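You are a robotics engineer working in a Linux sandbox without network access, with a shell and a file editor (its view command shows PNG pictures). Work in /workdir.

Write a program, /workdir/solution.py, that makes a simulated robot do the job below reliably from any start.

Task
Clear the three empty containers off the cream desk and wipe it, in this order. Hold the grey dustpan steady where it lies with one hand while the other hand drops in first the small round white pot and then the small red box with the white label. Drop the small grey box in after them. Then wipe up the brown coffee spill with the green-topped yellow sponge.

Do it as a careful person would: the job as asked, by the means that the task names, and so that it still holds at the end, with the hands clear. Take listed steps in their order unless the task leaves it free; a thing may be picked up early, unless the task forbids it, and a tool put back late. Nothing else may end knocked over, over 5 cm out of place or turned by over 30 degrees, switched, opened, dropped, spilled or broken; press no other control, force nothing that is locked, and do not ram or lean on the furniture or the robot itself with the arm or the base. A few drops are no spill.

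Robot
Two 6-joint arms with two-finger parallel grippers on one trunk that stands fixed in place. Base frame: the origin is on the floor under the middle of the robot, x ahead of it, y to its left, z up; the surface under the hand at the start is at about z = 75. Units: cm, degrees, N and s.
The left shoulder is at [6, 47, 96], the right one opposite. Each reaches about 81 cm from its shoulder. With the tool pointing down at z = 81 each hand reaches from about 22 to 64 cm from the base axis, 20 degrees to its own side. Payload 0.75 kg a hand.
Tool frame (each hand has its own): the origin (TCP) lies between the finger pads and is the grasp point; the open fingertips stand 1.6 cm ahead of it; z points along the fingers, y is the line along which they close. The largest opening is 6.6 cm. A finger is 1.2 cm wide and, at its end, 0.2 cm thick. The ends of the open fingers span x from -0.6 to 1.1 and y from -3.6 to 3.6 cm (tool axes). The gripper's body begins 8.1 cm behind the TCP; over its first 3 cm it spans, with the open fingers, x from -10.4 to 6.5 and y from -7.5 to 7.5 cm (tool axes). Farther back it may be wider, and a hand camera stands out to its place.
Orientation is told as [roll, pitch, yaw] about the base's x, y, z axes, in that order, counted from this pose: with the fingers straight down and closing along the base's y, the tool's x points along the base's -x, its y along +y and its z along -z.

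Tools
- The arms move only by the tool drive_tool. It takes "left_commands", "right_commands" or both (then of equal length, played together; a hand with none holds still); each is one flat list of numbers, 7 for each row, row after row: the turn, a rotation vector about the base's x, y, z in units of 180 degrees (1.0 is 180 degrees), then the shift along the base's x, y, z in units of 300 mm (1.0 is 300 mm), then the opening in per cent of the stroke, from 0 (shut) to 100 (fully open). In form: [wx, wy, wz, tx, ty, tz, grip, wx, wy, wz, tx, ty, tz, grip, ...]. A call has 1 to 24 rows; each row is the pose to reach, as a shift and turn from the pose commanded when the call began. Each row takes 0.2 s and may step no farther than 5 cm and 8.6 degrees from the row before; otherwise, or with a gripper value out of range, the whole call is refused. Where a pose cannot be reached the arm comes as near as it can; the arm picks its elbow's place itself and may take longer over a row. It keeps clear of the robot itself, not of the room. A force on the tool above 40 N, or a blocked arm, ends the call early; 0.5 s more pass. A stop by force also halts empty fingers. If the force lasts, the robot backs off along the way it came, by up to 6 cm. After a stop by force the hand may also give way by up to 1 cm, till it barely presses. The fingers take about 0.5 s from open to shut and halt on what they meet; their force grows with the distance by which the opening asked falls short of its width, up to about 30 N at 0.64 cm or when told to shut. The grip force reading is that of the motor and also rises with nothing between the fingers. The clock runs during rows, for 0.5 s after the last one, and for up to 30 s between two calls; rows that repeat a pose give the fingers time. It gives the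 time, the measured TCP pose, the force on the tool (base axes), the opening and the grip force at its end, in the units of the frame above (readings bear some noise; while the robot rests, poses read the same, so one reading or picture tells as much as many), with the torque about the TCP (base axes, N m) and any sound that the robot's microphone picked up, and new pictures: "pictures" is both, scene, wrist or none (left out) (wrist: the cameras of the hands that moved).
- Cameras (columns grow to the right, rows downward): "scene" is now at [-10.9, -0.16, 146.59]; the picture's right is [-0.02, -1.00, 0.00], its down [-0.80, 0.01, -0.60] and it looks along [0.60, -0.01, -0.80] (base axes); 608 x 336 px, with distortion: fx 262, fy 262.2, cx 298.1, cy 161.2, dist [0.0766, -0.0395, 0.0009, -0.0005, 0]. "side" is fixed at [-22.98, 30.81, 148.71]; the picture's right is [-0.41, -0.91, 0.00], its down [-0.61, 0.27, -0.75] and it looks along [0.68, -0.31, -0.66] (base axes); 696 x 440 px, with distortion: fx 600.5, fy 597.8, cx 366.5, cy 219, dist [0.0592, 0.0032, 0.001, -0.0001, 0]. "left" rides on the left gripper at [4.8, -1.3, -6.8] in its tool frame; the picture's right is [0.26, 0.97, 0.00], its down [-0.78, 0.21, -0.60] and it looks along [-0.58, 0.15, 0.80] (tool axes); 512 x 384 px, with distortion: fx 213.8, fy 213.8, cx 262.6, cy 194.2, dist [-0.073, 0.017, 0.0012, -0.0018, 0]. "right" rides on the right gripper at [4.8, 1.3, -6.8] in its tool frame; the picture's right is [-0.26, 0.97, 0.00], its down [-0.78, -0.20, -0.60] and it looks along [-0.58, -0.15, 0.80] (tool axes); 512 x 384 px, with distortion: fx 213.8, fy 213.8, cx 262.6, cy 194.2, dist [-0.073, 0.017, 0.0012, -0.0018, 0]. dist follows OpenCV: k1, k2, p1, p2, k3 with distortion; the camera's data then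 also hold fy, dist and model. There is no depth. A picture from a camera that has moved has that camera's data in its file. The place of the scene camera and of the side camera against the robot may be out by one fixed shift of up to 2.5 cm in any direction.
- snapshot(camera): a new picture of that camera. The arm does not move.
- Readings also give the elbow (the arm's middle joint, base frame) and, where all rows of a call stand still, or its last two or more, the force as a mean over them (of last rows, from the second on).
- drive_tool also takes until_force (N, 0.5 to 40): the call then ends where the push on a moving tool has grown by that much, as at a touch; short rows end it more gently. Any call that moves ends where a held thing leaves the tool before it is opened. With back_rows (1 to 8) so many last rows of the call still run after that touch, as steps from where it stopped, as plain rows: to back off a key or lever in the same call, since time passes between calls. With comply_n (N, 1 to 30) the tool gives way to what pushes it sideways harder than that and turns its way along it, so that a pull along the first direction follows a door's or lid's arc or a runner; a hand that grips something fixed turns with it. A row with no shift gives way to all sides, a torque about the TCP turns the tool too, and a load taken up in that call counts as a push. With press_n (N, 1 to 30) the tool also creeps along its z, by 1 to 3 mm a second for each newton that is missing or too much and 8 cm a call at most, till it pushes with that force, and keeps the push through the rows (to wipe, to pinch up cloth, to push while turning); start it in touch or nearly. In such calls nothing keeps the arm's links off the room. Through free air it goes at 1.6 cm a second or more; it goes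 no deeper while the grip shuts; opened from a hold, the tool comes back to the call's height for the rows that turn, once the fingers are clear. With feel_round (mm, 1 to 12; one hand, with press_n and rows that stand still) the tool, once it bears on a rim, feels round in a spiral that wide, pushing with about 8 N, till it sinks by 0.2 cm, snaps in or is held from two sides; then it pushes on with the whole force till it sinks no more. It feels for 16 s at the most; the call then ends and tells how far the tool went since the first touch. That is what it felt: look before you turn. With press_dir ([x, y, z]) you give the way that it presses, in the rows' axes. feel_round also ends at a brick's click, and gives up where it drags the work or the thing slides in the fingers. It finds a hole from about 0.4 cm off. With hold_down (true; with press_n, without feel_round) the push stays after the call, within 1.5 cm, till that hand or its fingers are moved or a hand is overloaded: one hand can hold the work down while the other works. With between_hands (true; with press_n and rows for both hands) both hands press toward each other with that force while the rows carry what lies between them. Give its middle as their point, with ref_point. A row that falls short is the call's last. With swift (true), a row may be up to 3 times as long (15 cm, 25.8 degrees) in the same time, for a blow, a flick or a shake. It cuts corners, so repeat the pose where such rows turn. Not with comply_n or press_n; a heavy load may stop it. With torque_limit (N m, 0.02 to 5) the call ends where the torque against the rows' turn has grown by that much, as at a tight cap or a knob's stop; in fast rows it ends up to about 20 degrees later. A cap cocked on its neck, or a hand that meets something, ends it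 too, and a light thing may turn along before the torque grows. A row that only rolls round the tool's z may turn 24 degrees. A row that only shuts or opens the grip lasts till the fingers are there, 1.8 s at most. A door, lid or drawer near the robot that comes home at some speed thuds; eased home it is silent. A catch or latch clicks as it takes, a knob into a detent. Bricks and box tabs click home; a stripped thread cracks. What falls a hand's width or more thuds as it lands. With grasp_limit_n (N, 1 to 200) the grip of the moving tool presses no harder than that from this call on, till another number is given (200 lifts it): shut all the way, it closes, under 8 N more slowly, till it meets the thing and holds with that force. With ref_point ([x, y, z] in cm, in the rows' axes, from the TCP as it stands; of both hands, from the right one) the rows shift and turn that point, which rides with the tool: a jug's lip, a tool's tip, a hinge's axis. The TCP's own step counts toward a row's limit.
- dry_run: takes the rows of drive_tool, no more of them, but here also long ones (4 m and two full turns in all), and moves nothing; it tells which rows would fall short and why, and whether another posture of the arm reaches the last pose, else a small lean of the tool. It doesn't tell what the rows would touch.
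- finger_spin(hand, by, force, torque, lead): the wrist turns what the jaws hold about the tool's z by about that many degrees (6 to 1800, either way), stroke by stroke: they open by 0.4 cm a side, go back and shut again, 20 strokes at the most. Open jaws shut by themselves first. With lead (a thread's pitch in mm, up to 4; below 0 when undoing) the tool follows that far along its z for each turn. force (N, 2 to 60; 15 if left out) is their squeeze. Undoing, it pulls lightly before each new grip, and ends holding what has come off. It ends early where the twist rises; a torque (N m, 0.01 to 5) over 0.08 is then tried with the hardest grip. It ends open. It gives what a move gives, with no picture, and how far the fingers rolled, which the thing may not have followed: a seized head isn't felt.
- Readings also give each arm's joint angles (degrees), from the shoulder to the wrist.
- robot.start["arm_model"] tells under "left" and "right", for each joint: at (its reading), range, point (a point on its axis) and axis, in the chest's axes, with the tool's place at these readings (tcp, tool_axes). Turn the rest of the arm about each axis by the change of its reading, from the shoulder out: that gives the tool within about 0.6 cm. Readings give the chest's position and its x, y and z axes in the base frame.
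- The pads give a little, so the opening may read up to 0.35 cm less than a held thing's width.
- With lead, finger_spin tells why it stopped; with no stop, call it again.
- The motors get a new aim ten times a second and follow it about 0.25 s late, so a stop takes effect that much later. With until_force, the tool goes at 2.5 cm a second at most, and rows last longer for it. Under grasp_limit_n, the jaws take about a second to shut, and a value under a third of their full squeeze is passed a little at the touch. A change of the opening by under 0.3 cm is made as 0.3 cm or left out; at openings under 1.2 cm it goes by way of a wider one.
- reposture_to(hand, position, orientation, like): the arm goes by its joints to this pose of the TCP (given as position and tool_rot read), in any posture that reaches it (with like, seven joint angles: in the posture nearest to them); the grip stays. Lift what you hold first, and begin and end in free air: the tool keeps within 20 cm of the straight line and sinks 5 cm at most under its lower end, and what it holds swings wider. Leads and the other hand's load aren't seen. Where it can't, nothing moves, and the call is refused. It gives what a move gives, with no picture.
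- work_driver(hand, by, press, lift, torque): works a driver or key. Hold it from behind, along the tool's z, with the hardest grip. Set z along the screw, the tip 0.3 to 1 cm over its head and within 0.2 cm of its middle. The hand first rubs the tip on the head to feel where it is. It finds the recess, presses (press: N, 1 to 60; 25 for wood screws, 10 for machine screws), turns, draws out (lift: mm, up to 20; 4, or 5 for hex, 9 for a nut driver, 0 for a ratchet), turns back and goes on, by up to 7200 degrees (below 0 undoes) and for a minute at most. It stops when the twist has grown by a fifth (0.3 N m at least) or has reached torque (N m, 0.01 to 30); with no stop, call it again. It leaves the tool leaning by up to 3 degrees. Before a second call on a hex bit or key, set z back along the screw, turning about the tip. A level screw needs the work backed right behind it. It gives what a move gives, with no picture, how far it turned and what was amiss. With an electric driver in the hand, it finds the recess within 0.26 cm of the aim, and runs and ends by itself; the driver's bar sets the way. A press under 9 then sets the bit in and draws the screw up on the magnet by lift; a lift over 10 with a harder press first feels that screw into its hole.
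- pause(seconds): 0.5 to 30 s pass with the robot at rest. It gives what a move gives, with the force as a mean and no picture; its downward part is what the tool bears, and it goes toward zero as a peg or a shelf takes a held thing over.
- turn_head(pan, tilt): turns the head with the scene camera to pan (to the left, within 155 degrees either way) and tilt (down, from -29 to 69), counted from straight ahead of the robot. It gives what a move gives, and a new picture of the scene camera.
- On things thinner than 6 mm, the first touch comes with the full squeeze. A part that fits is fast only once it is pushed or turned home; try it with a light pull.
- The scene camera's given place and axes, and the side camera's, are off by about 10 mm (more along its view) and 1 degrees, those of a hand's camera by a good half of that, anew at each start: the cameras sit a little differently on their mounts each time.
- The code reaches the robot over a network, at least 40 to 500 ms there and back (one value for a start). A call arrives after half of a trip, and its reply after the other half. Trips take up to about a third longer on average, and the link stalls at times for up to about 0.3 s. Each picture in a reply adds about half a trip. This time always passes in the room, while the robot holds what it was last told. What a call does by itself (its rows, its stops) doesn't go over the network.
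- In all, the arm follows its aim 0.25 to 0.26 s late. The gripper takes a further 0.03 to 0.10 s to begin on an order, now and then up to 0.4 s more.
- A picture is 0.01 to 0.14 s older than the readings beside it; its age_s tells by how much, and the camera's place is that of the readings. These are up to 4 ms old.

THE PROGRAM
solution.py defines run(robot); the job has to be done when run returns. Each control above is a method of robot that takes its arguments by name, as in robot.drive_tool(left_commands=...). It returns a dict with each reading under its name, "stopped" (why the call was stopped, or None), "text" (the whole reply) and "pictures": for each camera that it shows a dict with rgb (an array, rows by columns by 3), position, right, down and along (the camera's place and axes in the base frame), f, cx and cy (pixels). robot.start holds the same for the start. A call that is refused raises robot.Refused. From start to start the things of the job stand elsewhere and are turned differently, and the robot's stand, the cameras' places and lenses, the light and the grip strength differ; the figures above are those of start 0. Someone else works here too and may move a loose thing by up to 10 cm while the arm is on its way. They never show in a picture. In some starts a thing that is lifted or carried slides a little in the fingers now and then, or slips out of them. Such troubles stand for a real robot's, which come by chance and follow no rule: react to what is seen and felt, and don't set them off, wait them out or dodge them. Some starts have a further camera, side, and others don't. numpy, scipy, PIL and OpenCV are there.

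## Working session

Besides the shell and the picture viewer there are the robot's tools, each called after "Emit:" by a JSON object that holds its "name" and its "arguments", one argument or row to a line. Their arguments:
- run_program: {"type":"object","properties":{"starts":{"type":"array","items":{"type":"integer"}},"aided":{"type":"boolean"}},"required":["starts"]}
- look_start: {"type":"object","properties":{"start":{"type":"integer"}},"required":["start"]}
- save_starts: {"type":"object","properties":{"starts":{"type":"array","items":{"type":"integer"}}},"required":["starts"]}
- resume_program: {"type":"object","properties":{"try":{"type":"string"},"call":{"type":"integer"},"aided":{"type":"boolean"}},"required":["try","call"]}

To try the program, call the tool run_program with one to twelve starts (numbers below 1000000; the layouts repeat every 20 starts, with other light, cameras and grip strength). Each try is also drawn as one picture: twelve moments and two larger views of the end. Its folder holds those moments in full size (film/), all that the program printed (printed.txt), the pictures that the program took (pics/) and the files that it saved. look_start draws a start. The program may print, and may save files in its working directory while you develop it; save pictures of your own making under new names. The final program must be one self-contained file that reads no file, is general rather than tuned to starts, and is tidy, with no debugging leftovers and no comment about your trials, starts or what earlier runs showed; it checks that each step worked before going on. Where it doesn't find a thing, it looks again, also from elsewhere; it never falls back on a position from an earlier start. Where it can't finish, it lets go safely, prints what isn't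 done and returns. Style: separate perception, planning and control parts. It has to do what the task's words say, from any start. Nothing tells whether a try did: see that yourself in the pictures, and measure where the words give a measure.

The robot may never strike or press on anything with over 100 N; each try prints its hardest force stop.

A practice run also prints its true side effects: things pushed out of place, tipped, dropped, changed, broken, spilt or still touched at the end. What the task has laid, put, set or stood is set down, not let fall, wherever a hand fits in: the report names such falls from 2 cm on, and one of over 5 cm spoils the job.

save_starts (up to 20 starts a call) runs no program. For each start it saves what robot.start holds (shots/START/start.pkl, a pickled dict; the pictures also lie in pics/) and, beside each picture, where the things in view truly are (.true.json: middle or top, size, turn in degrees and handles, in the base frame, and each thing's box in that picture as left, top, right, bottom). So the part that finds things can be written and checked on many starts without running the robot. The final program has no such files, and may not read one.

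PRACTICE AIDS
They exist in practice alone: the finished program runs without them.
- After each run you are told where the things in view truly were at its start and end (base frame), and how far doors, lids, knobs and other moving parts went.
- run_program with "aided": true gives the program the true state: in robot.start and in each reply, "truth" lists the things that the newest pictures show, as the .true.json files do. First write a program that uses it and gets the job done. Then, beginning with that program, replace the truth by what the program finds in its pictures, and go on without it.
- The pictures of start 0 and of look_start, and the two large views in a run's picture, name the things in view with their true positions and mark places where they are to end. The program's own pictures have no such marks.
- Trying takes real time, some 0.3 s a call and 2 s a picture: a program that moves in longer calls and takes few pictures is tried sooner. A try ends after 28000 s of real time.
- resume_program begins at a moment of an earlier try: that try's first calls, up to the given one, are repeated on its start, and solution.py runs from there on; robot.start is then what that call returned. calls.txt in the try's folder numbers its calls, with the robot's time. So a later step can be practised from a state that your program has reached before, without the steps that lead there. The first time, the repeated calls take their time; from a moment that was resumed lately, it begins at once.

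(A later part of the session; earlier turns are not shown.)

```bash
cd /workdir && cat src/0_head.py src/3_world.py
```

```text
"""Clear three containers into a dustpan that the other hand holds, then wipe up a spill.

Parts: geometry, perception, planning, control, and the job itself.
Units are cm and degrees, in the robot's base frame unless a name says otherwise.
"""
import copy
import itertools
import re
from dataclasses import dataclass, field, replace

import cv2
import numpy as np
from scipy.ndimage import map_coordinates
from scipy.optimize import least_squares
from scipy.spatial.distance import cdist
from scipy.spatial.transform import Rotation

# ======================================================================================
# Geometry
# ======================================================================================

DESK_Z = 75.0
UP = np.array([0.0, 0.0, 1.0])
FINGERS_DOWN = np.diag([-1.0, 1.0, -1.0])
FULL_OPENING = 6.6
TIP_AHEAD = 1.6                         # fingertips ahead of the TCP


def turn(axis, degrees):
    """Rotation matrix (or a stack of them) about the x, y or z axis."""
    return Rotation.from_euler(axis, degrees, degrees=True).as_matrix()


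def turn_by(vector):
    """Rotation matrix of a rotation vector in radians."""
    return cv2.Rodrigues(np.asarray(vector, float))[0]


def turn_between(start, end):
    """Rotation vector in radians that takes one orientation to another."""
    return Rotation.from_matrix(end @ start.T).as_rotvec()


def rotated(R, vectors):
    return (R @ np.asarray(vectors)[..., None])[..., 0]


def columns(*values):
    """Numbers, or arrays of them, as the parts of vectors."""
    return np.stack(np.broadcast_arrays(*values), axis=-1).astype(float)


def wrap(degrees, period=360.0):
    return (degrees + period / 2) % period - period / 2


def unit(vector):
    return vector / (np.linalg.norm(vector, axis=-1, keepdims=True) + 1e-9)


def heading(vector):
    return np.degrees(np.arctan2(vector[..., 1], vector[..., 0]))


def tool_axes(yaw, tilt=0.0, lean=0.0):
    """Fingers down, tipped towards the heading `yaw` by `tilt` and to its left by `lean`."""
    return turn("ZYX", columns(yaw, -tilt, lean)) @ FINGERS_DOWN


@dataclass(frozen=True)
class Pose:
    """A frame, or a stack of frames: the origin, and the axes as the columns of a matrix."""
    p: np.ndarray
    R: np.ndarray

    @staticmethod
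    def flat(x, y, yaw, z=DESK_Z):
        return Pose(np.array([x, y, z], float), turn_by([0.0, 0.0, np.radians(yaw)]))

    @staticmethod
    def small(vector):
        """A correction: a shift (3 numbers) and a rotation vector (3 numbers)."""
        return Pose(np.asarray(vector[:3], float), turn_by(vector[3:]))

    @staticmethod
    def stack(poses):
        """Poses, or equally long stacks of them, side by side along a new last axis."""
        return Pose(np.stack([pose.p for pose in poses], axis=-2), np.stack([pose.R for pose in poses], axis=-3))

    def __getitem__(self, index):
        return Pose(self.p[index], self.R[index])

    def __len__(self):
        return len(self.p)

    def __matmul__(self, other):
        return Pose(self.p + rotated(self.R, other.p), self.R @ other.R)

    def inverse(self):
        back = np.swapaxes(self.R, -1, -2)
        return Pose(-rotated(back, self.p), back)

    def outward(self, points):
        """Points of this frame in the base frame; a stack gives all of them for each frame."""
        origin = self.p if self.p.ndim == 1 else self.p[..., None, :]
        return np.asarray(points) @ np.swapaxes(self.R, -1, -2) + origin

    def inward(self, points):
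        """Points of the base frame in this frame."""
        return (np.asarray(points) - self.p) @ self.R

    def shifted(self, shift):
        return Pose(self.p + shift, self.R)

    def towards(self, other, share):
        """The pose that lies this share of the way to another."""
        return Pose(self.p + share * (other.p - self.p), turn_by(share * turn_between(self.R, other.R)) @ self.R)

    def angle_to(self, other):
        return np.degrees(np.linalg.norm(turn_between(self.R, other.R)))

    def is_near(self, other, cm, degrees):
        """Whether two poses agree this well in their place as seen from above, and in their turn."""
        return np.linalg.norm((self.p - other.p)[:2]) < cm and self.angle_to(other) <= degrees

    @property
    def yaw(self):
        return heading(self.R[..., 0])



# ---- What is where ---------------------------------------------------------------------

# Fixed furniture as x, y and z spans, measured from the desk's near left corner.
FURNITURE = {
    "instruments": ((9, 70), (17, 70), (0, 33)),
    "tray on the instruments": ((22, 70), (17, 70), (33, 40)),
    "keyboard": ((45.5, 58), (-41, -3), (0, 1.8)),
    "shelf post": ((42.5, 45), (-46, -43.5), (0, 55)),
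    "mouse": ((41, 52), (-57, -50), (0, 4)),
    "computer": ((25.3, 66), (-79, -62.4), (0, 35.3)),
    "shelf": ((39.5, 70), (-61, 15), (38.5, 65)),
}
BOTTLE_AREA = ((4, 0), (28, 20))        # the strip of the next table that lies beside the desk


class World:
    """The things as last seen, the spill, and the desk's corner that places the furniture."""

    SEARCH_ORDER = (PAN, BOTTLE, RED_BOX, SPONGE, GREY_BOX, POT)

    def __init__(self):
        self.things = {}
        self.unseen = set(self.SEARCH_ORDER)    # never found yet, or gone from the known place
        self.tumbled = set()                    # may rest on another side than at first
        self.cleared = set()                    # lying in the dustpan
        self.corner = None
        self.spill = None                       # its points as first seen
        self.stain = None                       # what is left of it

    def area(self, near=(-1, -48), far=(43, 1)):
        """A rectangle measured from the desk's corner; by default, the desk's free part."""
        return self.corner + near, self.corner + far

    def balance(self, view):
        """Measure a view's colours against the part of the desk that is known to be bare."""
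        if self.corner is not None:
            spots = TopView(self.masked(view), *self.area((1, -47), (42, -1)), DESK_Z, 1.5)
            view.balance(spots.pixels[spots.seen])

    def place(self, sighting):
        last = self.things.get(sighting.name, sighting)
        self.things[sighting.name] = replace(sighting, pose=sighting.turned_like(last.pose))
        self.unseen.discard(sighting.name)
        for name in self.cleared if sighting.name == PAN else ():
            self.things[name].pose = sighting.pose @ last.pose.inverse() @ self.things[name].pose

    def is_in_pan(self, point):
        x, y, _ = self.things[PAN].pose.inward(point)
        return PAN_BACK < x < PAN_FLOOR_END - 1.5 and abs(y) < PAN_HALF_WIDTH

    def masked(self, view, *spared):
        """The view with all known things hidden but these."""
        view = view.copy()
        for name, thing in self.things.items():
            if name not in spared and name not in self.unseen:
                thing.hide_in(view)
        return view

    def search(self, view, name, around=None, reach=0.0):
        """Look for a thing all over the desk, or within `reach` of a point."""
        if around is not None:
            limits = self.area((-5 if name == PAN else -1, -75), (45, 12))
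            low, high = np.clip([around[:2] - reach, around[:2] + reach], *limits)
        elif name == PAN:
            low, high = self.area((-5, -70), (40, -15))
        else:
            low, high = self.area(*BOTTLE_AREA) if name == BOTTLE else self.area()
        hint = self.things[name].pose if around is not None else None
        if name == PAN:
            return find_pan(view, low, high, view.height_doubt, hint)
        if name == BOTTLE:
            return find_bottle(view, low, high)
        view = view.copy()
        for clutter in ("keyboard", "mouse"):
            view.hide(np.array(list(itertools.product(*FURNITURE[clutter]))) + np.r_[self.corner, DESK_Z])
        shapes = SHAPES[name] if name in self.tumbled else SHAPES[name][:1]
        return find_small(view, name, shapes, low, high, DESK_Z, view.height_doubt, hint)

    def search_pan(self, view, name):
        """Look for a container on the dustpan's floor, first where it came down; true if it lies there."""
        pan, view = self.things[PAN].pose, self.masked(view, name, PAN)
        for middle, reach in ((self.things[name].pose.p[:2], 4), (pan.outward([4.0, 0.0, 0.0])[:2], 15)):
            found = find_in_pan(view, name, pan, middle - reach, middle + reach)
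            if found and self.is_in_pan(found.pose.p):
                self.place(found)
                self.cleared.add(name)
                return True
        return False

    def search_desk(self, view, name):
        """Look for a thing on the desk, first near its last place."""
        view = self.masked(view, name)
        near = name in self.things and name != BOTTLE and self.search(view, name, self.things[name].pose.p, 13)
        return near or self.search(view, name)

    def lose(self, name, point):
        """Note that a thing has left the fingers over a point, to come to rest anyhow."""
        if name != PAN:
            self.things[name] = replace(self.things[name], pose=Pose.flat(*point[:2], 0.0))
            self.tumbled.add(name)
        self.unseen.add(name)

    def find_unseen(self, *views):
        """Search these views for whatever is missing."""
        for name in sorted(self.unseen, key=self.SEARCH_ORDER.index):
            dropped = name in CONTAINERS and name in self.tumbled
            if dropped and any(self.search_pan(view, name) for view in views):
                continue
            found = best_of(filter(None, (self.search_desk(view, name) for view in views)), 0.6 if dropped else -1)
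            if found:
                self.place(found)
        for view in views:
            if self.spill is None:
                self.spill = self.stain = find_spill(self.masked(view), *self.area((1, -45), (43, -1)))

    def settle(self, name, views):
        """Decide on which side a tumbled thing rests; one view alone often leaves that open."""
        place, views = self.things[name].pose.p[:2], [self.masked(view, name) for view in views]
        candidates = [find_small(view, name, (shape,), place - 5, place + 5)
                      for view, shape in itertools.product(views, SHAPES[name])]

        def support(found):
            return sum(sight(view, name, found.shape, found.pose, (0.5, 0.3, 0.2)).score for view in views)

        self.place(max(filter(None, candidates), key=support, default=self.things[name]))

    def update(self, view):
        if view.source == "scene" and PAN not in self.unseen:
            self.follow_pan(view)
        self.notice_moves(view)
        self.find_unseen(view)

    def update_spill(self, view):
        """Note what is left of the spill; false if the view doesn't show its place."""
        self.update(view)
        if self.spill is None:
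            return False
        view = self.masked(view)
        if view.shows(view.project(self.spill)).mean() < 0.9:
            return False
        middle = self.spill.mean(axis=0)[:2]
        self.stain = find_spill(view, middle - 9, middle + 9, least_width=0.75, least_area=0.3)
        return True

    def close_up(self, view, name, expected):
        """A thing's pose, free in height, in a view from close by; None if it isn't where it is expected."""
        distances = {other: np.linalg.norm(thing.pose.p - view.camera.p) for other, thing in self.things.items()}
        behind = [other for other in (SPONGE, *CONTAINERS) if distances.get(other, 0.0) > distances[name]]
        thing, view = self.things[name], self.masked(view, name, *behind)
        low, high = expected.p[:2] - 3, expected.p[:2] + 3
        found = find_small(view, name, (thing.shape,), low, high, expected.p[2], 0.5, expected)
        if found is None and thing.shape is SHAPES[POT][0]:     # its sides can take on the desk's colour
            top = replace(thing.shape, parts=(POT_TOP,), mark=None)
            found = find_small(view, name, (top,), low, high, expected.p[2], 0.2, expected)
        if found is None:
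            return None
        pose = found.turned_like(expected)
        return pose if pose.is_near(thing.pose, 2.5, 12) else None

    def follow_pan(self, view):
        """The dustpan overlaps its old place even after a move, so that place has to compete with those nearby."""
        pan, view = self.things[PAN], self.masked(view, PAN, *self.cleared)
        stayed = sight(view, PAN, pan.shape, pan.pose, (0.6, 0.4, 0.2))
        found = self.search(view, PAN, pan.pose.p, 13)
        best = found if found and found.score > stayed.score + 0.05 else stayed
        if best.score > 0.45 and best.coverage > 0.3 and not best.pose.is_near(pan.pose, 1.3, 5):
            self.place(best)
        elif best.score < 0.45 and best.coverage > 0.3:
            self.unseen.add(PAN)

    def notice_moves(self, view):
        """Note each small thing whose known place shows empty in a view."""
        for name in sorted({*CONTAINERS, SPONGE} - self.unseen - self.cleared):
            thing = self.things[name]
            if view.camera.inward(thing.middle)[2] > 6:
                again = sight(self.masked(view, name), name, thing.shape, thing.pose, (0.9, 0.6, 0.4, 0.2),
                              view.height_doubt)
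                if again.coverage > 0.6 and (again.score < 0.35 or not again.pose.is_near(thing.pose, 1.5, 180)):
                    self.unseen.add(name)

    def sightings_near_known_places(self, view, reach):
        """All things that a view shows close to where they are known to be, for calibration."""
        view, sightings = view.copy(), []
        for name in self.SEARCH_ORDER:
            if name in self.unseen or name == BOTTLE:
                continue
            thing = self.things[name]
            if not view.shows(view.project(thing.middle[None]), -40).any():
                continue
            low, high = thing.pose.p[:2] - reach, thing.pose.p[:2] + reach
            doubt = 0.01 if view.source == "scene" else 0.3 * reach
            found = (find_pan(view, low, high, doubt, thing.pose) if name == PAN
                     else find_small(view, name, (thing.shape,), low, high, DESK_Z, doubt))
            if found:
                found.hide_in(view)
                sightings.append(found)
        return sightings
```

```bash
cd /workdir && cat src/6_job.py
```

```text
# ======================================================================================
# The job
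# ======================================================================================

class Stuck(Exception):
    """The job can't go on."""


class Skills:
    """Looking, moving and gripping: perception, planning and control put together."""

    def __init__(self, robot):
        self.link, self.world = Link(robot), World()
        self.arms = {side: ArmModel(side, robot.start) for side in SIDES}
        self.calibration = Calibration({side: arm.shoulder for side, arm in self.arms.items()})
        self.planner = Planner(self.arms, self.calibration, self.world)
        self.hands = {side: Hand(side, self.link, self.calibration) for side in SIDES}

    # ---- Moving ------------------------------------------------------------------------

    def free_sides(self):
        return [side for side in SIDES if self.hands[side].load is None]

    def space(self, side):
        load = self.hands[side].load
        return self.planner.space(side, self.hands[OTHER[side]].tool, () if load is None else (load.name,))

    def route(self, side, goal):
        hand = self.hands[side]
        rim = hand.load and hand.load.grasp.held.outward(underside(self.world.things[hand.load.name].shape))
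        return self.space(side).route(hand.tool, goal, hand.opening, rim)

    def go(self, side, goal):
        """Travel to a pose in free air; if need be, the other hand makes room first."""
        route, other = self.route(side, goal), OTHER[side]
        if route is None and self.hands[other].load is None:
            retreat = self.route(other, self.planner.parking(other))
            if retreat is not None:
                self.hands[other].travel(retreat)
                route = self.route(side, goal)
        if route is None:
            raise Setback(f"the {side} hand has no clear way")
        self.hands[side].travel(route)
        self.hands[side].check_grip()

    def park(self, *sides):
        for side in sides:
            parking = self.planner.parking(side)
            if np.linalg.norm(self.hands[side].tool.p - parking.p) > 4:
                self.go(side, parking)

    # ---- Looking -----------------------------------------------------------------------

    def framed(self, view):
        """A view with its camera where it truly is, and the robot and its load hidden."""
        view.camera, view.hidden = self.calibration.camera(view), np.zeros_like(view.hidden)
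        for side, hand in self.hands.items():
            if side != view.source:
                view.hide_spheres(*self.arms[side].spheres(hand.tool, hand.opening))
            elif side in self.calibration.mounts:
                hide_fingers(view, self.calibration.mounts[side], hand.opening)
            if hand.load is not None and hand.load.name != PAN:
                carried = hand.tool @ hand.load.grasp.held
                view.hide(carried.outward(self.world.things[hand.load.name].shape.body[0] * 1.2), 3)
        self.world.balance(view)
        return view

    def view(self, source):
        tool = None if source == "scene" else self.link.read(source)
        return self.framed(View(self.link.picture(source), source, tool))

    def look_at(self, side, point, distance, twist=0.0):
        """A hand camera's view of a point, or None if the hand can't get a view of it."""
        tool = self.planner.viewpoint(self.space(side), point, distance, twist)
        if tool is None or self.route(side, tool) is None:
            return None
        self.go(side, tool)
        return self.view(side)

    def views_of(self, *points):
        """Views from ever more places: from the head, then from the free hands over points and the desk."""
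        yield self.view("scene")
        self.park(*self.free_sides())
        yield self.view("scene")
        spots = [np.r_[self.world.corner + (x, y), DESK_Z] for y in (-12, -32, -52) for x in (12, 32)]
        for point, twist in [*itertools.product(points, (0, -50, 50)), *itertools.product(spots, (0,))]:
            for side in sorted(self.free_sides(), key=lambda s: abs(self.arms[s].shoulder[1] - point[1])):
                self.park(*(other for other in self.free_sides() if other != side))
                view = self.look_at(side, point, 18, twist)
                if view is not None:
                    yield view
                    break

    def check_pan(self):
        """Make sure with the head camera that the dustpan still lies where it did."""
        before = self.world.things[PAN].pose
        self.world.follow_pan(self.view("scene"))
        if PAN in self.world.unseen or not self.world.things[PAN].pose.is_near(before, 1.0, 4):
            raise Setback("the dustpan is not where it was")

    def close_up(self, side, name, expected):
        """A thing's pose as a hand near to it sees it, which takes up what is left of that hand's error."""
        view = self.view(side)
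        if name == PAN:
            self.check_pan()
            return expected.shifted(handle_offset(view, expected) * expected.R[:, 1])
        found = self.world.close_up(view, name, expected)
        if found is None:
            self.world.unseen.add(name)
            self.world.update(view)
            raise Setback(f"the {name} is not where it was")
        return found

    # ---- Gripping ----------------------------------------------------------------------

    def take(self, side, name, grasp):
        """Bring a hand round a thing, looking twice on the way, and grip it."""
        hand, pose, (far, near, grip) = self.hands[side], self.world.things[name].pose, grasp.path
        self.go(side, pose @ far)
        hand.set_opening(grasp.opening)
        pose = self.close_up(side, name, pose)
        hand.descend(pose @ far, pose @ near, early_touch=1.0)
        pose = self.close_up(side, name, pose)
        hand.descend(pose @ near, pose @ grip)
        hand.grip(Load(name, grasp, pose.shifted(((hand.tool @ grasp.held).p - pose.p) * UP)))

    def set_down(self, side, tool, height, early_touch=1.5):
        """From this height over a tool pose, lower the load, let it go and draw back."""
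        hand = self.hands[side]
        hand.descend(tool.shifted(height * UP), tool, early_touch)
        hand.check_grip()
        self.withdraw(side)

    def withdraw(self, side):
        """Let go and rise. The sponge springs back to the fingers' width, so it is left the way it was entered."""
        hand = self.hands[side]
        load = hand.load
        resting = hand.tool @ load.grasp.held
        if load.name in CONTAINERS and self.world.is_in_pan(resting.p):
            self.world.lose(load.name, resting.p)
        hand.let_go()
        if load.name == SPONGE:
            hand.follow(hand.tool, [resting @ load.grasp.path[1]])
        hand.rise(CARRY_LIFT)
        hand.set_opening(FULL_OPENING)

    def put_back(self, side, pose, height=CARRY_LIFT):
        tool = pose @ self.hands[side].load.grasp.held.inverse()
        self.go(side, tool.shifted(height * UP))
        self.set_down(side, tool, height)

    def recover(self):
        """After a setback: note what was lost, put back what is still carried, and get clear of the desk."""
        for side, hand in self.hands.items():
            if hand.load is not None and not hand.holds:
                self.world.lose(hand.load.name, (hand.tool @ hand.load.grasp.held).p)
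                hand.load = None
                hand.set_opening(FULL_OPENING)
            if hand.load is not None and hand.load.name == PAN:
                continue
            if hand.tool.p[2] < DESK_Z + CARRY_LIFT + 2:
                hand.rise(DESK_Z + CARRY_LIFT + 3 - hand.tool.p[2])
            if hand.load is None:
                hand.set_opening(FULL_OPENING)
            else:
                self.put_back(side, hand.load.origin)


class Job(Skills):
    """The steps of the job, each checked before the next."""

    ATTEMPTS = 6
    CALIBRATION_LOOKS = ((26, -40), (15, 0), (20, 35))      # distance and twist
    WIPE_HEIGHT, WIPE_DEEPER = 0.25, 0.25                   # the hand sinks a little as it begins to rub

    def __init__(self, robot):
        super().__init__(robot)
        self.sponge_home, self.wipes = None, 0

    def steps(self):
        return [("finding the things", self.survey),
                *((f"dropping in the {name}", lambda name=name: self.clear(name)) for name in CONTAINERS),
                ("wiping up the spill", self.wipe)]

    def run(self):
        steps = self.steps()
        for index, (_, step) in enumerate(steps):
            try:
                self.persist(step)
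            except Stuck as reason:
                print(f"Not done: {', '.join(title for title, _ in steps[index:])} ({reason}).")
                break
        else:
            print("Done.")
        self.leave()

    def persist(self, step):
        for attempt in range(self.ATTEMPTS):
            try:
                if attempt:
                    self.recover()
                return step()
            except Setback as setback:
                print(f"Setback: {setback}.")
        raise Stuck("too many setbacks")

    def unload(self):
        """Set down whatever is still carried, right where it is."""
        for side, hand in self.hands.items():
            if hand.load is not None and hand.load.name != PAN:
                height = (hand.tool @ hand.load.grasp.held).p[2] - DESK_Z
                self.set_down(side, hand.tool.shifted(-height * UP), height, early_touch=height)

    def leave(self):
        """End with the hands empty and clear."""
        for action in 2 * [self.recover, self.unload, self.release_pan, lambda: self.park(*SIDES)]:
            try:
                action()
            except Setback as setback:
                print(f"Setback: {setback}.")

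    # ---- Finding the things ------------------------------------------------------------

    def survey(self):
        world = self.world
        for hand in self.hands.values():
            hand.rise(max(110 - hand.tool.p[2], 0.0))
        self.park(*SIDES)
        for pan, tilt in ((0, 52), (-10, 58), (12, 46)):
            scene = self.framed(View(self.link.head_picture(pan, tilt)))
            world.corner = find_desk_corner(scene)
            if world.corner is not None:
                break
        else:
            raise Stuck("the desk can't be seen")
        world.update(scene)
        self.calibrate(scene)
        self.locate(PAN, *CONTAINERS, SPONGE)

    def calibrate(self, scene):
        """Look at the things with each hand from a few places, and make all the views agree."""
        world, views = self.world, [scene]
        small = [world.things[name].pose.p for name in (*CONTAINERS, SPONGE) if name in world.things]
        targets = {"left": np.mean(small, axis=0) if small else np.r_[world.corner + (20, -20), DESK_Z],
                   "right": (world.things[PAN].pose.outward([3, 0, 0]) if PAN in world.things
                             else np.r_[world.corner + (15, -42), DESK_Z])}
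        for side in SIDES:
            looks = [self.look_at(side, targets[side], *look) for look in self.CALIBRATION_LOOKS]
            looks.append(self.look_at(side, targets[OTHER[side]], 18))
            looks = [view for view in looks if view is not None]
            if not looks:
                raise Setback(f"the {side} hand can't get a view of the desk")
            self.calibration.mounts[side] = fit_mount(looks)
            views += looks
            self.park(side)
        for reach in (7.0, 2.0):
            views = [self.framed(view) for view in views]
            sightings = agreeing([s for view in views for s in world.sightings_near_known_places(view, reach)])
            if not sightings:
                raise Setback("nothing is seen on the desk")
            poses = self.calibration.adjust(sightings)
            for name, pose in poses.items():
                world.place(replace(world.things[name], pose=pose))
            scene = self.framed(scene)
            corner = find_desk_corner(scene)
            world.corner = world.corner if corner is None else corner
            world.spill = None
            world.unseen.add(BOTTLE)
            world.find_unseen(scene)
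            confirmed = {sighting.name for sighting in sightings if sighting.view.source != "scene"}
            world.unseen |= {*CONTAINERS, SPONGE} - confirmed
            world.find_unseen(*(self.framed(view) for view in views))

    def look_for(self, *names):
        """Look from more and more places until it is known where these things are; returns those still missing."""
        known = [self.world.things[name].pose.p for name in names[-1:] if name in self.world.things]
        for view in self.views_of(*known):
            self.world.update(view)
            if self.world.unseen.isdisjoint(names):
                break
        return sorted(self.world.unseen.intersection(names))

    def locate(self, *names):
        missing = self.look_for(*names)
        if missing and not self.world.tumbled.issuperset(missing):
            self.world.tumbled.update(missing)
            missing = self.look_for(*names)
        if missing:
            raise Stuck(f"the {' and the '.join(missing)} can't be found")

    # ---- The containers ----------------------------------------------------------------

    def holder(self):
        return next((side for side, hand in self.hands.items() if hand.load and hand.load.name == PAN), None)

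    def hold_pan(self, side, grasp):
        self.take(side, PAN, grasp)
        self.hands[side].raise_command(0.5)

    def release_pan(self):
        side = self.holder()
        if side is not None:
            self.withdraw(side)
            self.park(side)

    def plan_for(self, name):
        if name == GREY_BOX:
            return self.planner.with_either_hand(name)
        names = [other for other in (POT, RED_BOX) if other not in self.world.cleared | self.world.unseen]
        side = self.holder()
        if side is not None:
            plan = self.planner.with_pan_held(names, (side, self.hands[side].tool))
            if plan is not None:
                return plan
            self.release_pan()
        return self.planner.with_pan_held(names) or self.planner.with_pan_held(names[:1])

    def clear(self, name):
        """Get one container into the dustpan."""
        world = self.world
        if name == GREY_BOX:
            self.release_pan()
        self.locate(PAN, name)
        if name in world.cleared:
            return
        if name in world.tumbled:
            world.settle(name, list(itertools.islice(self.views_of(world.things[name].pose.p), 1, 5)))
        plan = self.plan_for(name)
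        if plan is None:
            raise Stuck(f"no hand can bring the {name} to the dustpan")
        picker, other = plan.picker, OTHER[plan.picker]
        if plan.hold is not None and not plan.hold_late:
            self.park(picker)
            self.hold_pan(other, plan.hold)
        elif self.holder() is None:
            self.park(other)
        pan = world.things[PAN].pose
        self.take(picker, name, plan.transfer.grasp)
        self.hands[picker].rise(CARRY_LIFT)
        self.go(picker, plan.transfer.release(pan).shifted(CARRY_LIFT * UP))
        if plan.hold_late:
            self.hold_pan(other, plan.hold)
        if self.holder() is None:
            self.check_pan()
        self.hands[other].check_grip()
        self.set_down(picker, plan.transfer.release(pan), CARRY_LIFT)
        self.check_cleared(picker, name, (pan @ plan.transfer.spot).p)

    def views_into_pan(self, side, spot):
        yield self.view(side)
        yield from filter(None, [self.look_at(side, spot, 16)])
        self.park(side)
        yield self.view("scene")

    def check_cleared(self, side, name, spot):
        """Make sure that a container that was let go over a spot lies in the dustpan."""
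        world = self.world
        if not any(world.search_pan(view, name) for view in self.views_into_pan(side, spot)) and self.look_for(name):
            print(f"The {name} was let go in the dustpan and is nowhere else, but it can't be made out there.")
            world.unseen.discard(name)
            world.cleared.add(name)
        if name not in world.cleared:
            raise Setback(f"the {name} has missed the dustpan")

    # ---- The spill ---------------------------------------------------------------------

    def look_for_stain(self):
        """Look at the spill's place until it is seen in full, and note what is left of it."""
        world = self.world
        for view in self.views_of(*([] if world.spill is None else [world.spill.mean(axis=0)])):
            if world.update_spill(view):
                return
        raise Stuck("the spill can't be seen")

    def scrub(self, side, stain):
        hand = self.hands[side]
        level = hand.load.origin.p[2] + self.WIPE_HEIGHT - self.WIPE_DEEPER * min(self.wipes, 4)
        strokes = self.planner.strokes(self.space(side), hand.load.grasp.held, stain, level)
        if not strokes:
            raise Setback("the sponge can't be brought to the stain")
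        above = strokes[0].shifted(SPONGE_LIFT * UP)
        self.go(side, above)
        hand.descend(above, strokes[0], early_touch=1.0, tries=1)
        hand.follow(strokes[0], strokes)
        self.wipes += 1
        hand.rise(SPONGE_LIFT)
        hand.check_grip()

    def sponge_is_home(self):
        pose, home = self.world.things[SPONGE].pose, self.sponge_home
        return home is None or np.linalg.norm((pose.p - home.p)[:2]) < 3.5 and abs(wrap(pose.yaw - home.yaw, 180)) < 22

    def wipe(self):
        """Wipe until no stain shows, and put the sponge back."""
        world = self.world
        for _ in range(self.ATTEMPTS + 1):
            self.locate(SPONGE)
            if world.spill is None or self.wipes and self.sponge_is_home():
                self.look_for_stain()
            if world.stain is None and self.sponge_is_home():
                return
            plan = self.planner.sponge_plan()
            if plan is None:
                raise Stuck("no hand can wipe with the sponge")
            side, grasp = plan
            self.park(OTHER[side])
            self.take(side, SPONGE, grasp)
            if self.sponge_home is None:
                self.sponge_home = self.hands[side].load.origin
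            self.hands[side].rise(SPONGE_LIFT)
            if world.stain is not None:
                self.scrub(side, world.stain)
            self.put_back(side, self.sponge_home, SPONGE_LIFT + 1)
            self.park(side)
        raise Stuck("the stain stays")


def run(robot):
    Job(robot).run()
```

```bash
cd /workdir && cat src/5_control.py; export OMP_NUM_THREADS=1 OPENBLAS_NUM_THREADS=1; (time python dev/trace.py 20) 2>&1 | tail -20
```

```text
# ======================================================================================
# Control
# ======================================================================================

class Setback(Exception):
    """A step went wrong; it may be tried again."""


class Link:
    """The robot's latest readings, and the pose and opening that each hand was last told."""

    ROWS_PER_CALL, ROW_CM, ROW_DEGREES = 24, 4.0, 7.0

    def __init__(self, robot):
        self.robot, self.readings = robot, dict(robot.start)
        self.told = {side: self.read(side) for side in SIDES}
        self.told_opening = dict.fromkeys(SIDES, FULL_OPENING)

    def read(self, side):
        return Pose(np.array(self.readings[f"{side}_position"]),
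                    turn("xyz", self.readings[f"{side}_tool_rot"]) @ FINGERS_DOWN)

    def picture(self, camera):
        return self.robot.snapshot(camera=camera)["pictures"][camera]

    def head_picture(self, pan, tilt):
        return self.robot.turn_head(pan=pan, tilt=tilt)["pictures"]["scene"]

    def drive(self, side, poses, **options):
        """Command these poses in turn, with more rows between those that lie far apart.

        Returns why the robot stopped, or None, and the poses that are still to go.
        """
        while poses:
            rows, last = [], self.told[side]
            for pose in poses:
                length = max(np.linalg.norm(pose.p - last.p) / self.ROW_CM, last.angle_to(pose) / self.ROW_DEGREES)
                rows += [last.towards(pose, share) for share in np.linspace(0, 1, int(length) + 2)[1:]]
                last = pose
            stopped = self._call(side, rows[:self.ROWS_PER_CALL], options)
            if stopped:
                row = re.search(r"row (\d+)", stopped)
                return stopped, rows[int(row[1]) if row else 0:] or rows[-1:]
            poses = rows[self.ROWS_PER_CALL:]
        return None, []

    def _call(self, side, rows, options):
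        origin, grip = self.told[side], 100 * min(self.told_opening[side] / FULL_OPENING, 1.0)
        commands = [float(number) for row in rows
                    for number in (*turn_between(origin.R, row.R) / np.pi, *(row.p - origin.p) / 30, grip)]
        try:
            reply = self.robot.drive_tool(**{f"{side}_commands": commands}, pictures="none", **options)
        except self.robot.Refused as refusal:
            raise Setback(f"a move was refused: {refusal}") from refusal
        self.readings.update(reply)
        self.told[side] = rows[-1]
        if reply["stopped"] or "out of reach" in reply["text"]:
            for reset in SIDES if reply["stopped"] else (side,):
                self.told[reset] = self.read(reset).shifted(0.4 * UP)
        return reply["stopped"]


@dataclass
class Load:
    """A thing in the fingers: how it is held, and where it was taken from."""
    name: str
    grasp: Grasp
    origin: Pose


class Hand:
    """Steers one soft arm by its readings, in true poses.

    Friction leaves the arm above its command on the way down and well below it on the way up,
    so places close to the desk are reached from above and in steps.
    """

    GRIP_FORCE, SPONGE_SQUEEZE, RESTARTS = 12.0, 1.7, 10
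    RISE_LAG, BLOCKED_LAG = 2.3, 2.2

    def __init__(self, side, link, calibration):
        self.side, self.link, self.calibration = side, link, calibration
        self.load = None

    @property
    def tool(self):
        return self.calibration.true_tool(self.side, self.link.read(self.side))

    @property
    def opening(self):
        return self.link.readings[f"{self.side}_opening"]

    @property
    def lag(self):
        """How far the hand stands above its command."""
        return self.link.read(self.side).p[2] - self.link.told[self.side].p[2]

    def drive(self, poses, **options):
        """Drive on after a stop that may be harmless, unless the load is gone.

        A soft thing that shifts in the fingers stops a move, and so may the friction of an outstretched arm.
        """
        force_stops = 0
        for _ in range(self.RESTARTS):
            stopped, poses = self.link.drive(self.side, poses, **options)
            if not stopped:
                return
            self.check_grip()
            force_stops += "left the tool" not in stopped
            if force_stops > 1:
                break
        raise Setback(stopped)

    def travel(self, route):
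        aims = self.calibration.as_read(self.side, route).shifted(TRAVEL_RAISE * UP)
        self.drive([*aims[1:], aims[-1]])

    def raise_command(self, height):
        told = self.link.told[self.side]
        self.drive([told.shifted(z * UP) for z in np.linspace(0, height, int(height / 2) + 2)[1:]])

    def rise(self, height):
        self.raise_command(max(self.lag + self.RISE_LAG, 0.0) + height)

    def follow(self, start, goals):
        """Move the command in the same way as the goals lie from a start."""
        told, start = self.link.told[self.side], self.calibration.as_read(self.side, start)
        goals = [self.calibration.as_read(self.side, goal) for goal in goals]
        self.drive([Pose(told.p + goal.p - start.p, goal.R @ start.R.T @ told.R) for goal in goals])

    def step(self, goal):
        """Move the command by what the hand is short of a goal; false if something holds the hand up."""
        self.follow(self.tool, [goal])
        return self.lag < self.BLOCKED_LAG

    def descend(self, start, goal, early_touch=0.0, tries=3):
        """Come down along the line from start to goal; a touch up to `early_touch` above it will do."""
        length = left = np.linalg.norm(goal.p - start.p)
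        free = True
        while free and tries:
            left = max(left - max(1.2, 0.4 * left), 0.0)
            free = self.step(goal.towards(start, left / length))
            miss = self.tool.p - goal.p
            if left == 0:
                tries = 0 if miss[2] < 0.2 and np.linalg.norm(miss[:2]) < 0.5 else tries - 1
        if not free:
            self.raise_command(1.0)
        if self.tool.p[2] - goal.p[2] > 0.7 + early_touch:
            raise Setback(f"the {self.side} hand met something on its way down")

    def set_opening(self, opening):
        if opening != self.link.told_opening[self.side]:
            self.link.told_opening[self.side] = opening
            self.drive([self.link.told[self.side]] * 3, grasp_limit_n=self.GRIP_FORCE)

    def grip(self, load):
        self.set_opening(self.SPONGE_SQUEEZE if load.name == SPONGE else 0.0)
        self.load = load
        self.check_grip()

    def let_go(self):
        width, self.load = self.load.grasp.width, None
        self.set_opening(min(width + FINGER_PLAY, FULL_OPENING))

    @property
    def holds(self):
        """Whether the fingers still feel their load."""
        if self.load.name == SPONGE:
            return self.link.readings[f"{self.side}_grip_force"] > 2.5
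        return abs(self.opening - self.load.grasp.width) < 0.8

    def check_grip(self):
        if self.load is not None and not self.holds:
            raise Setback(f"the {self.load.name} is not held")
diverged: []

real	3m11.254s
user	5m58.102s
sys	0m6.976s
```

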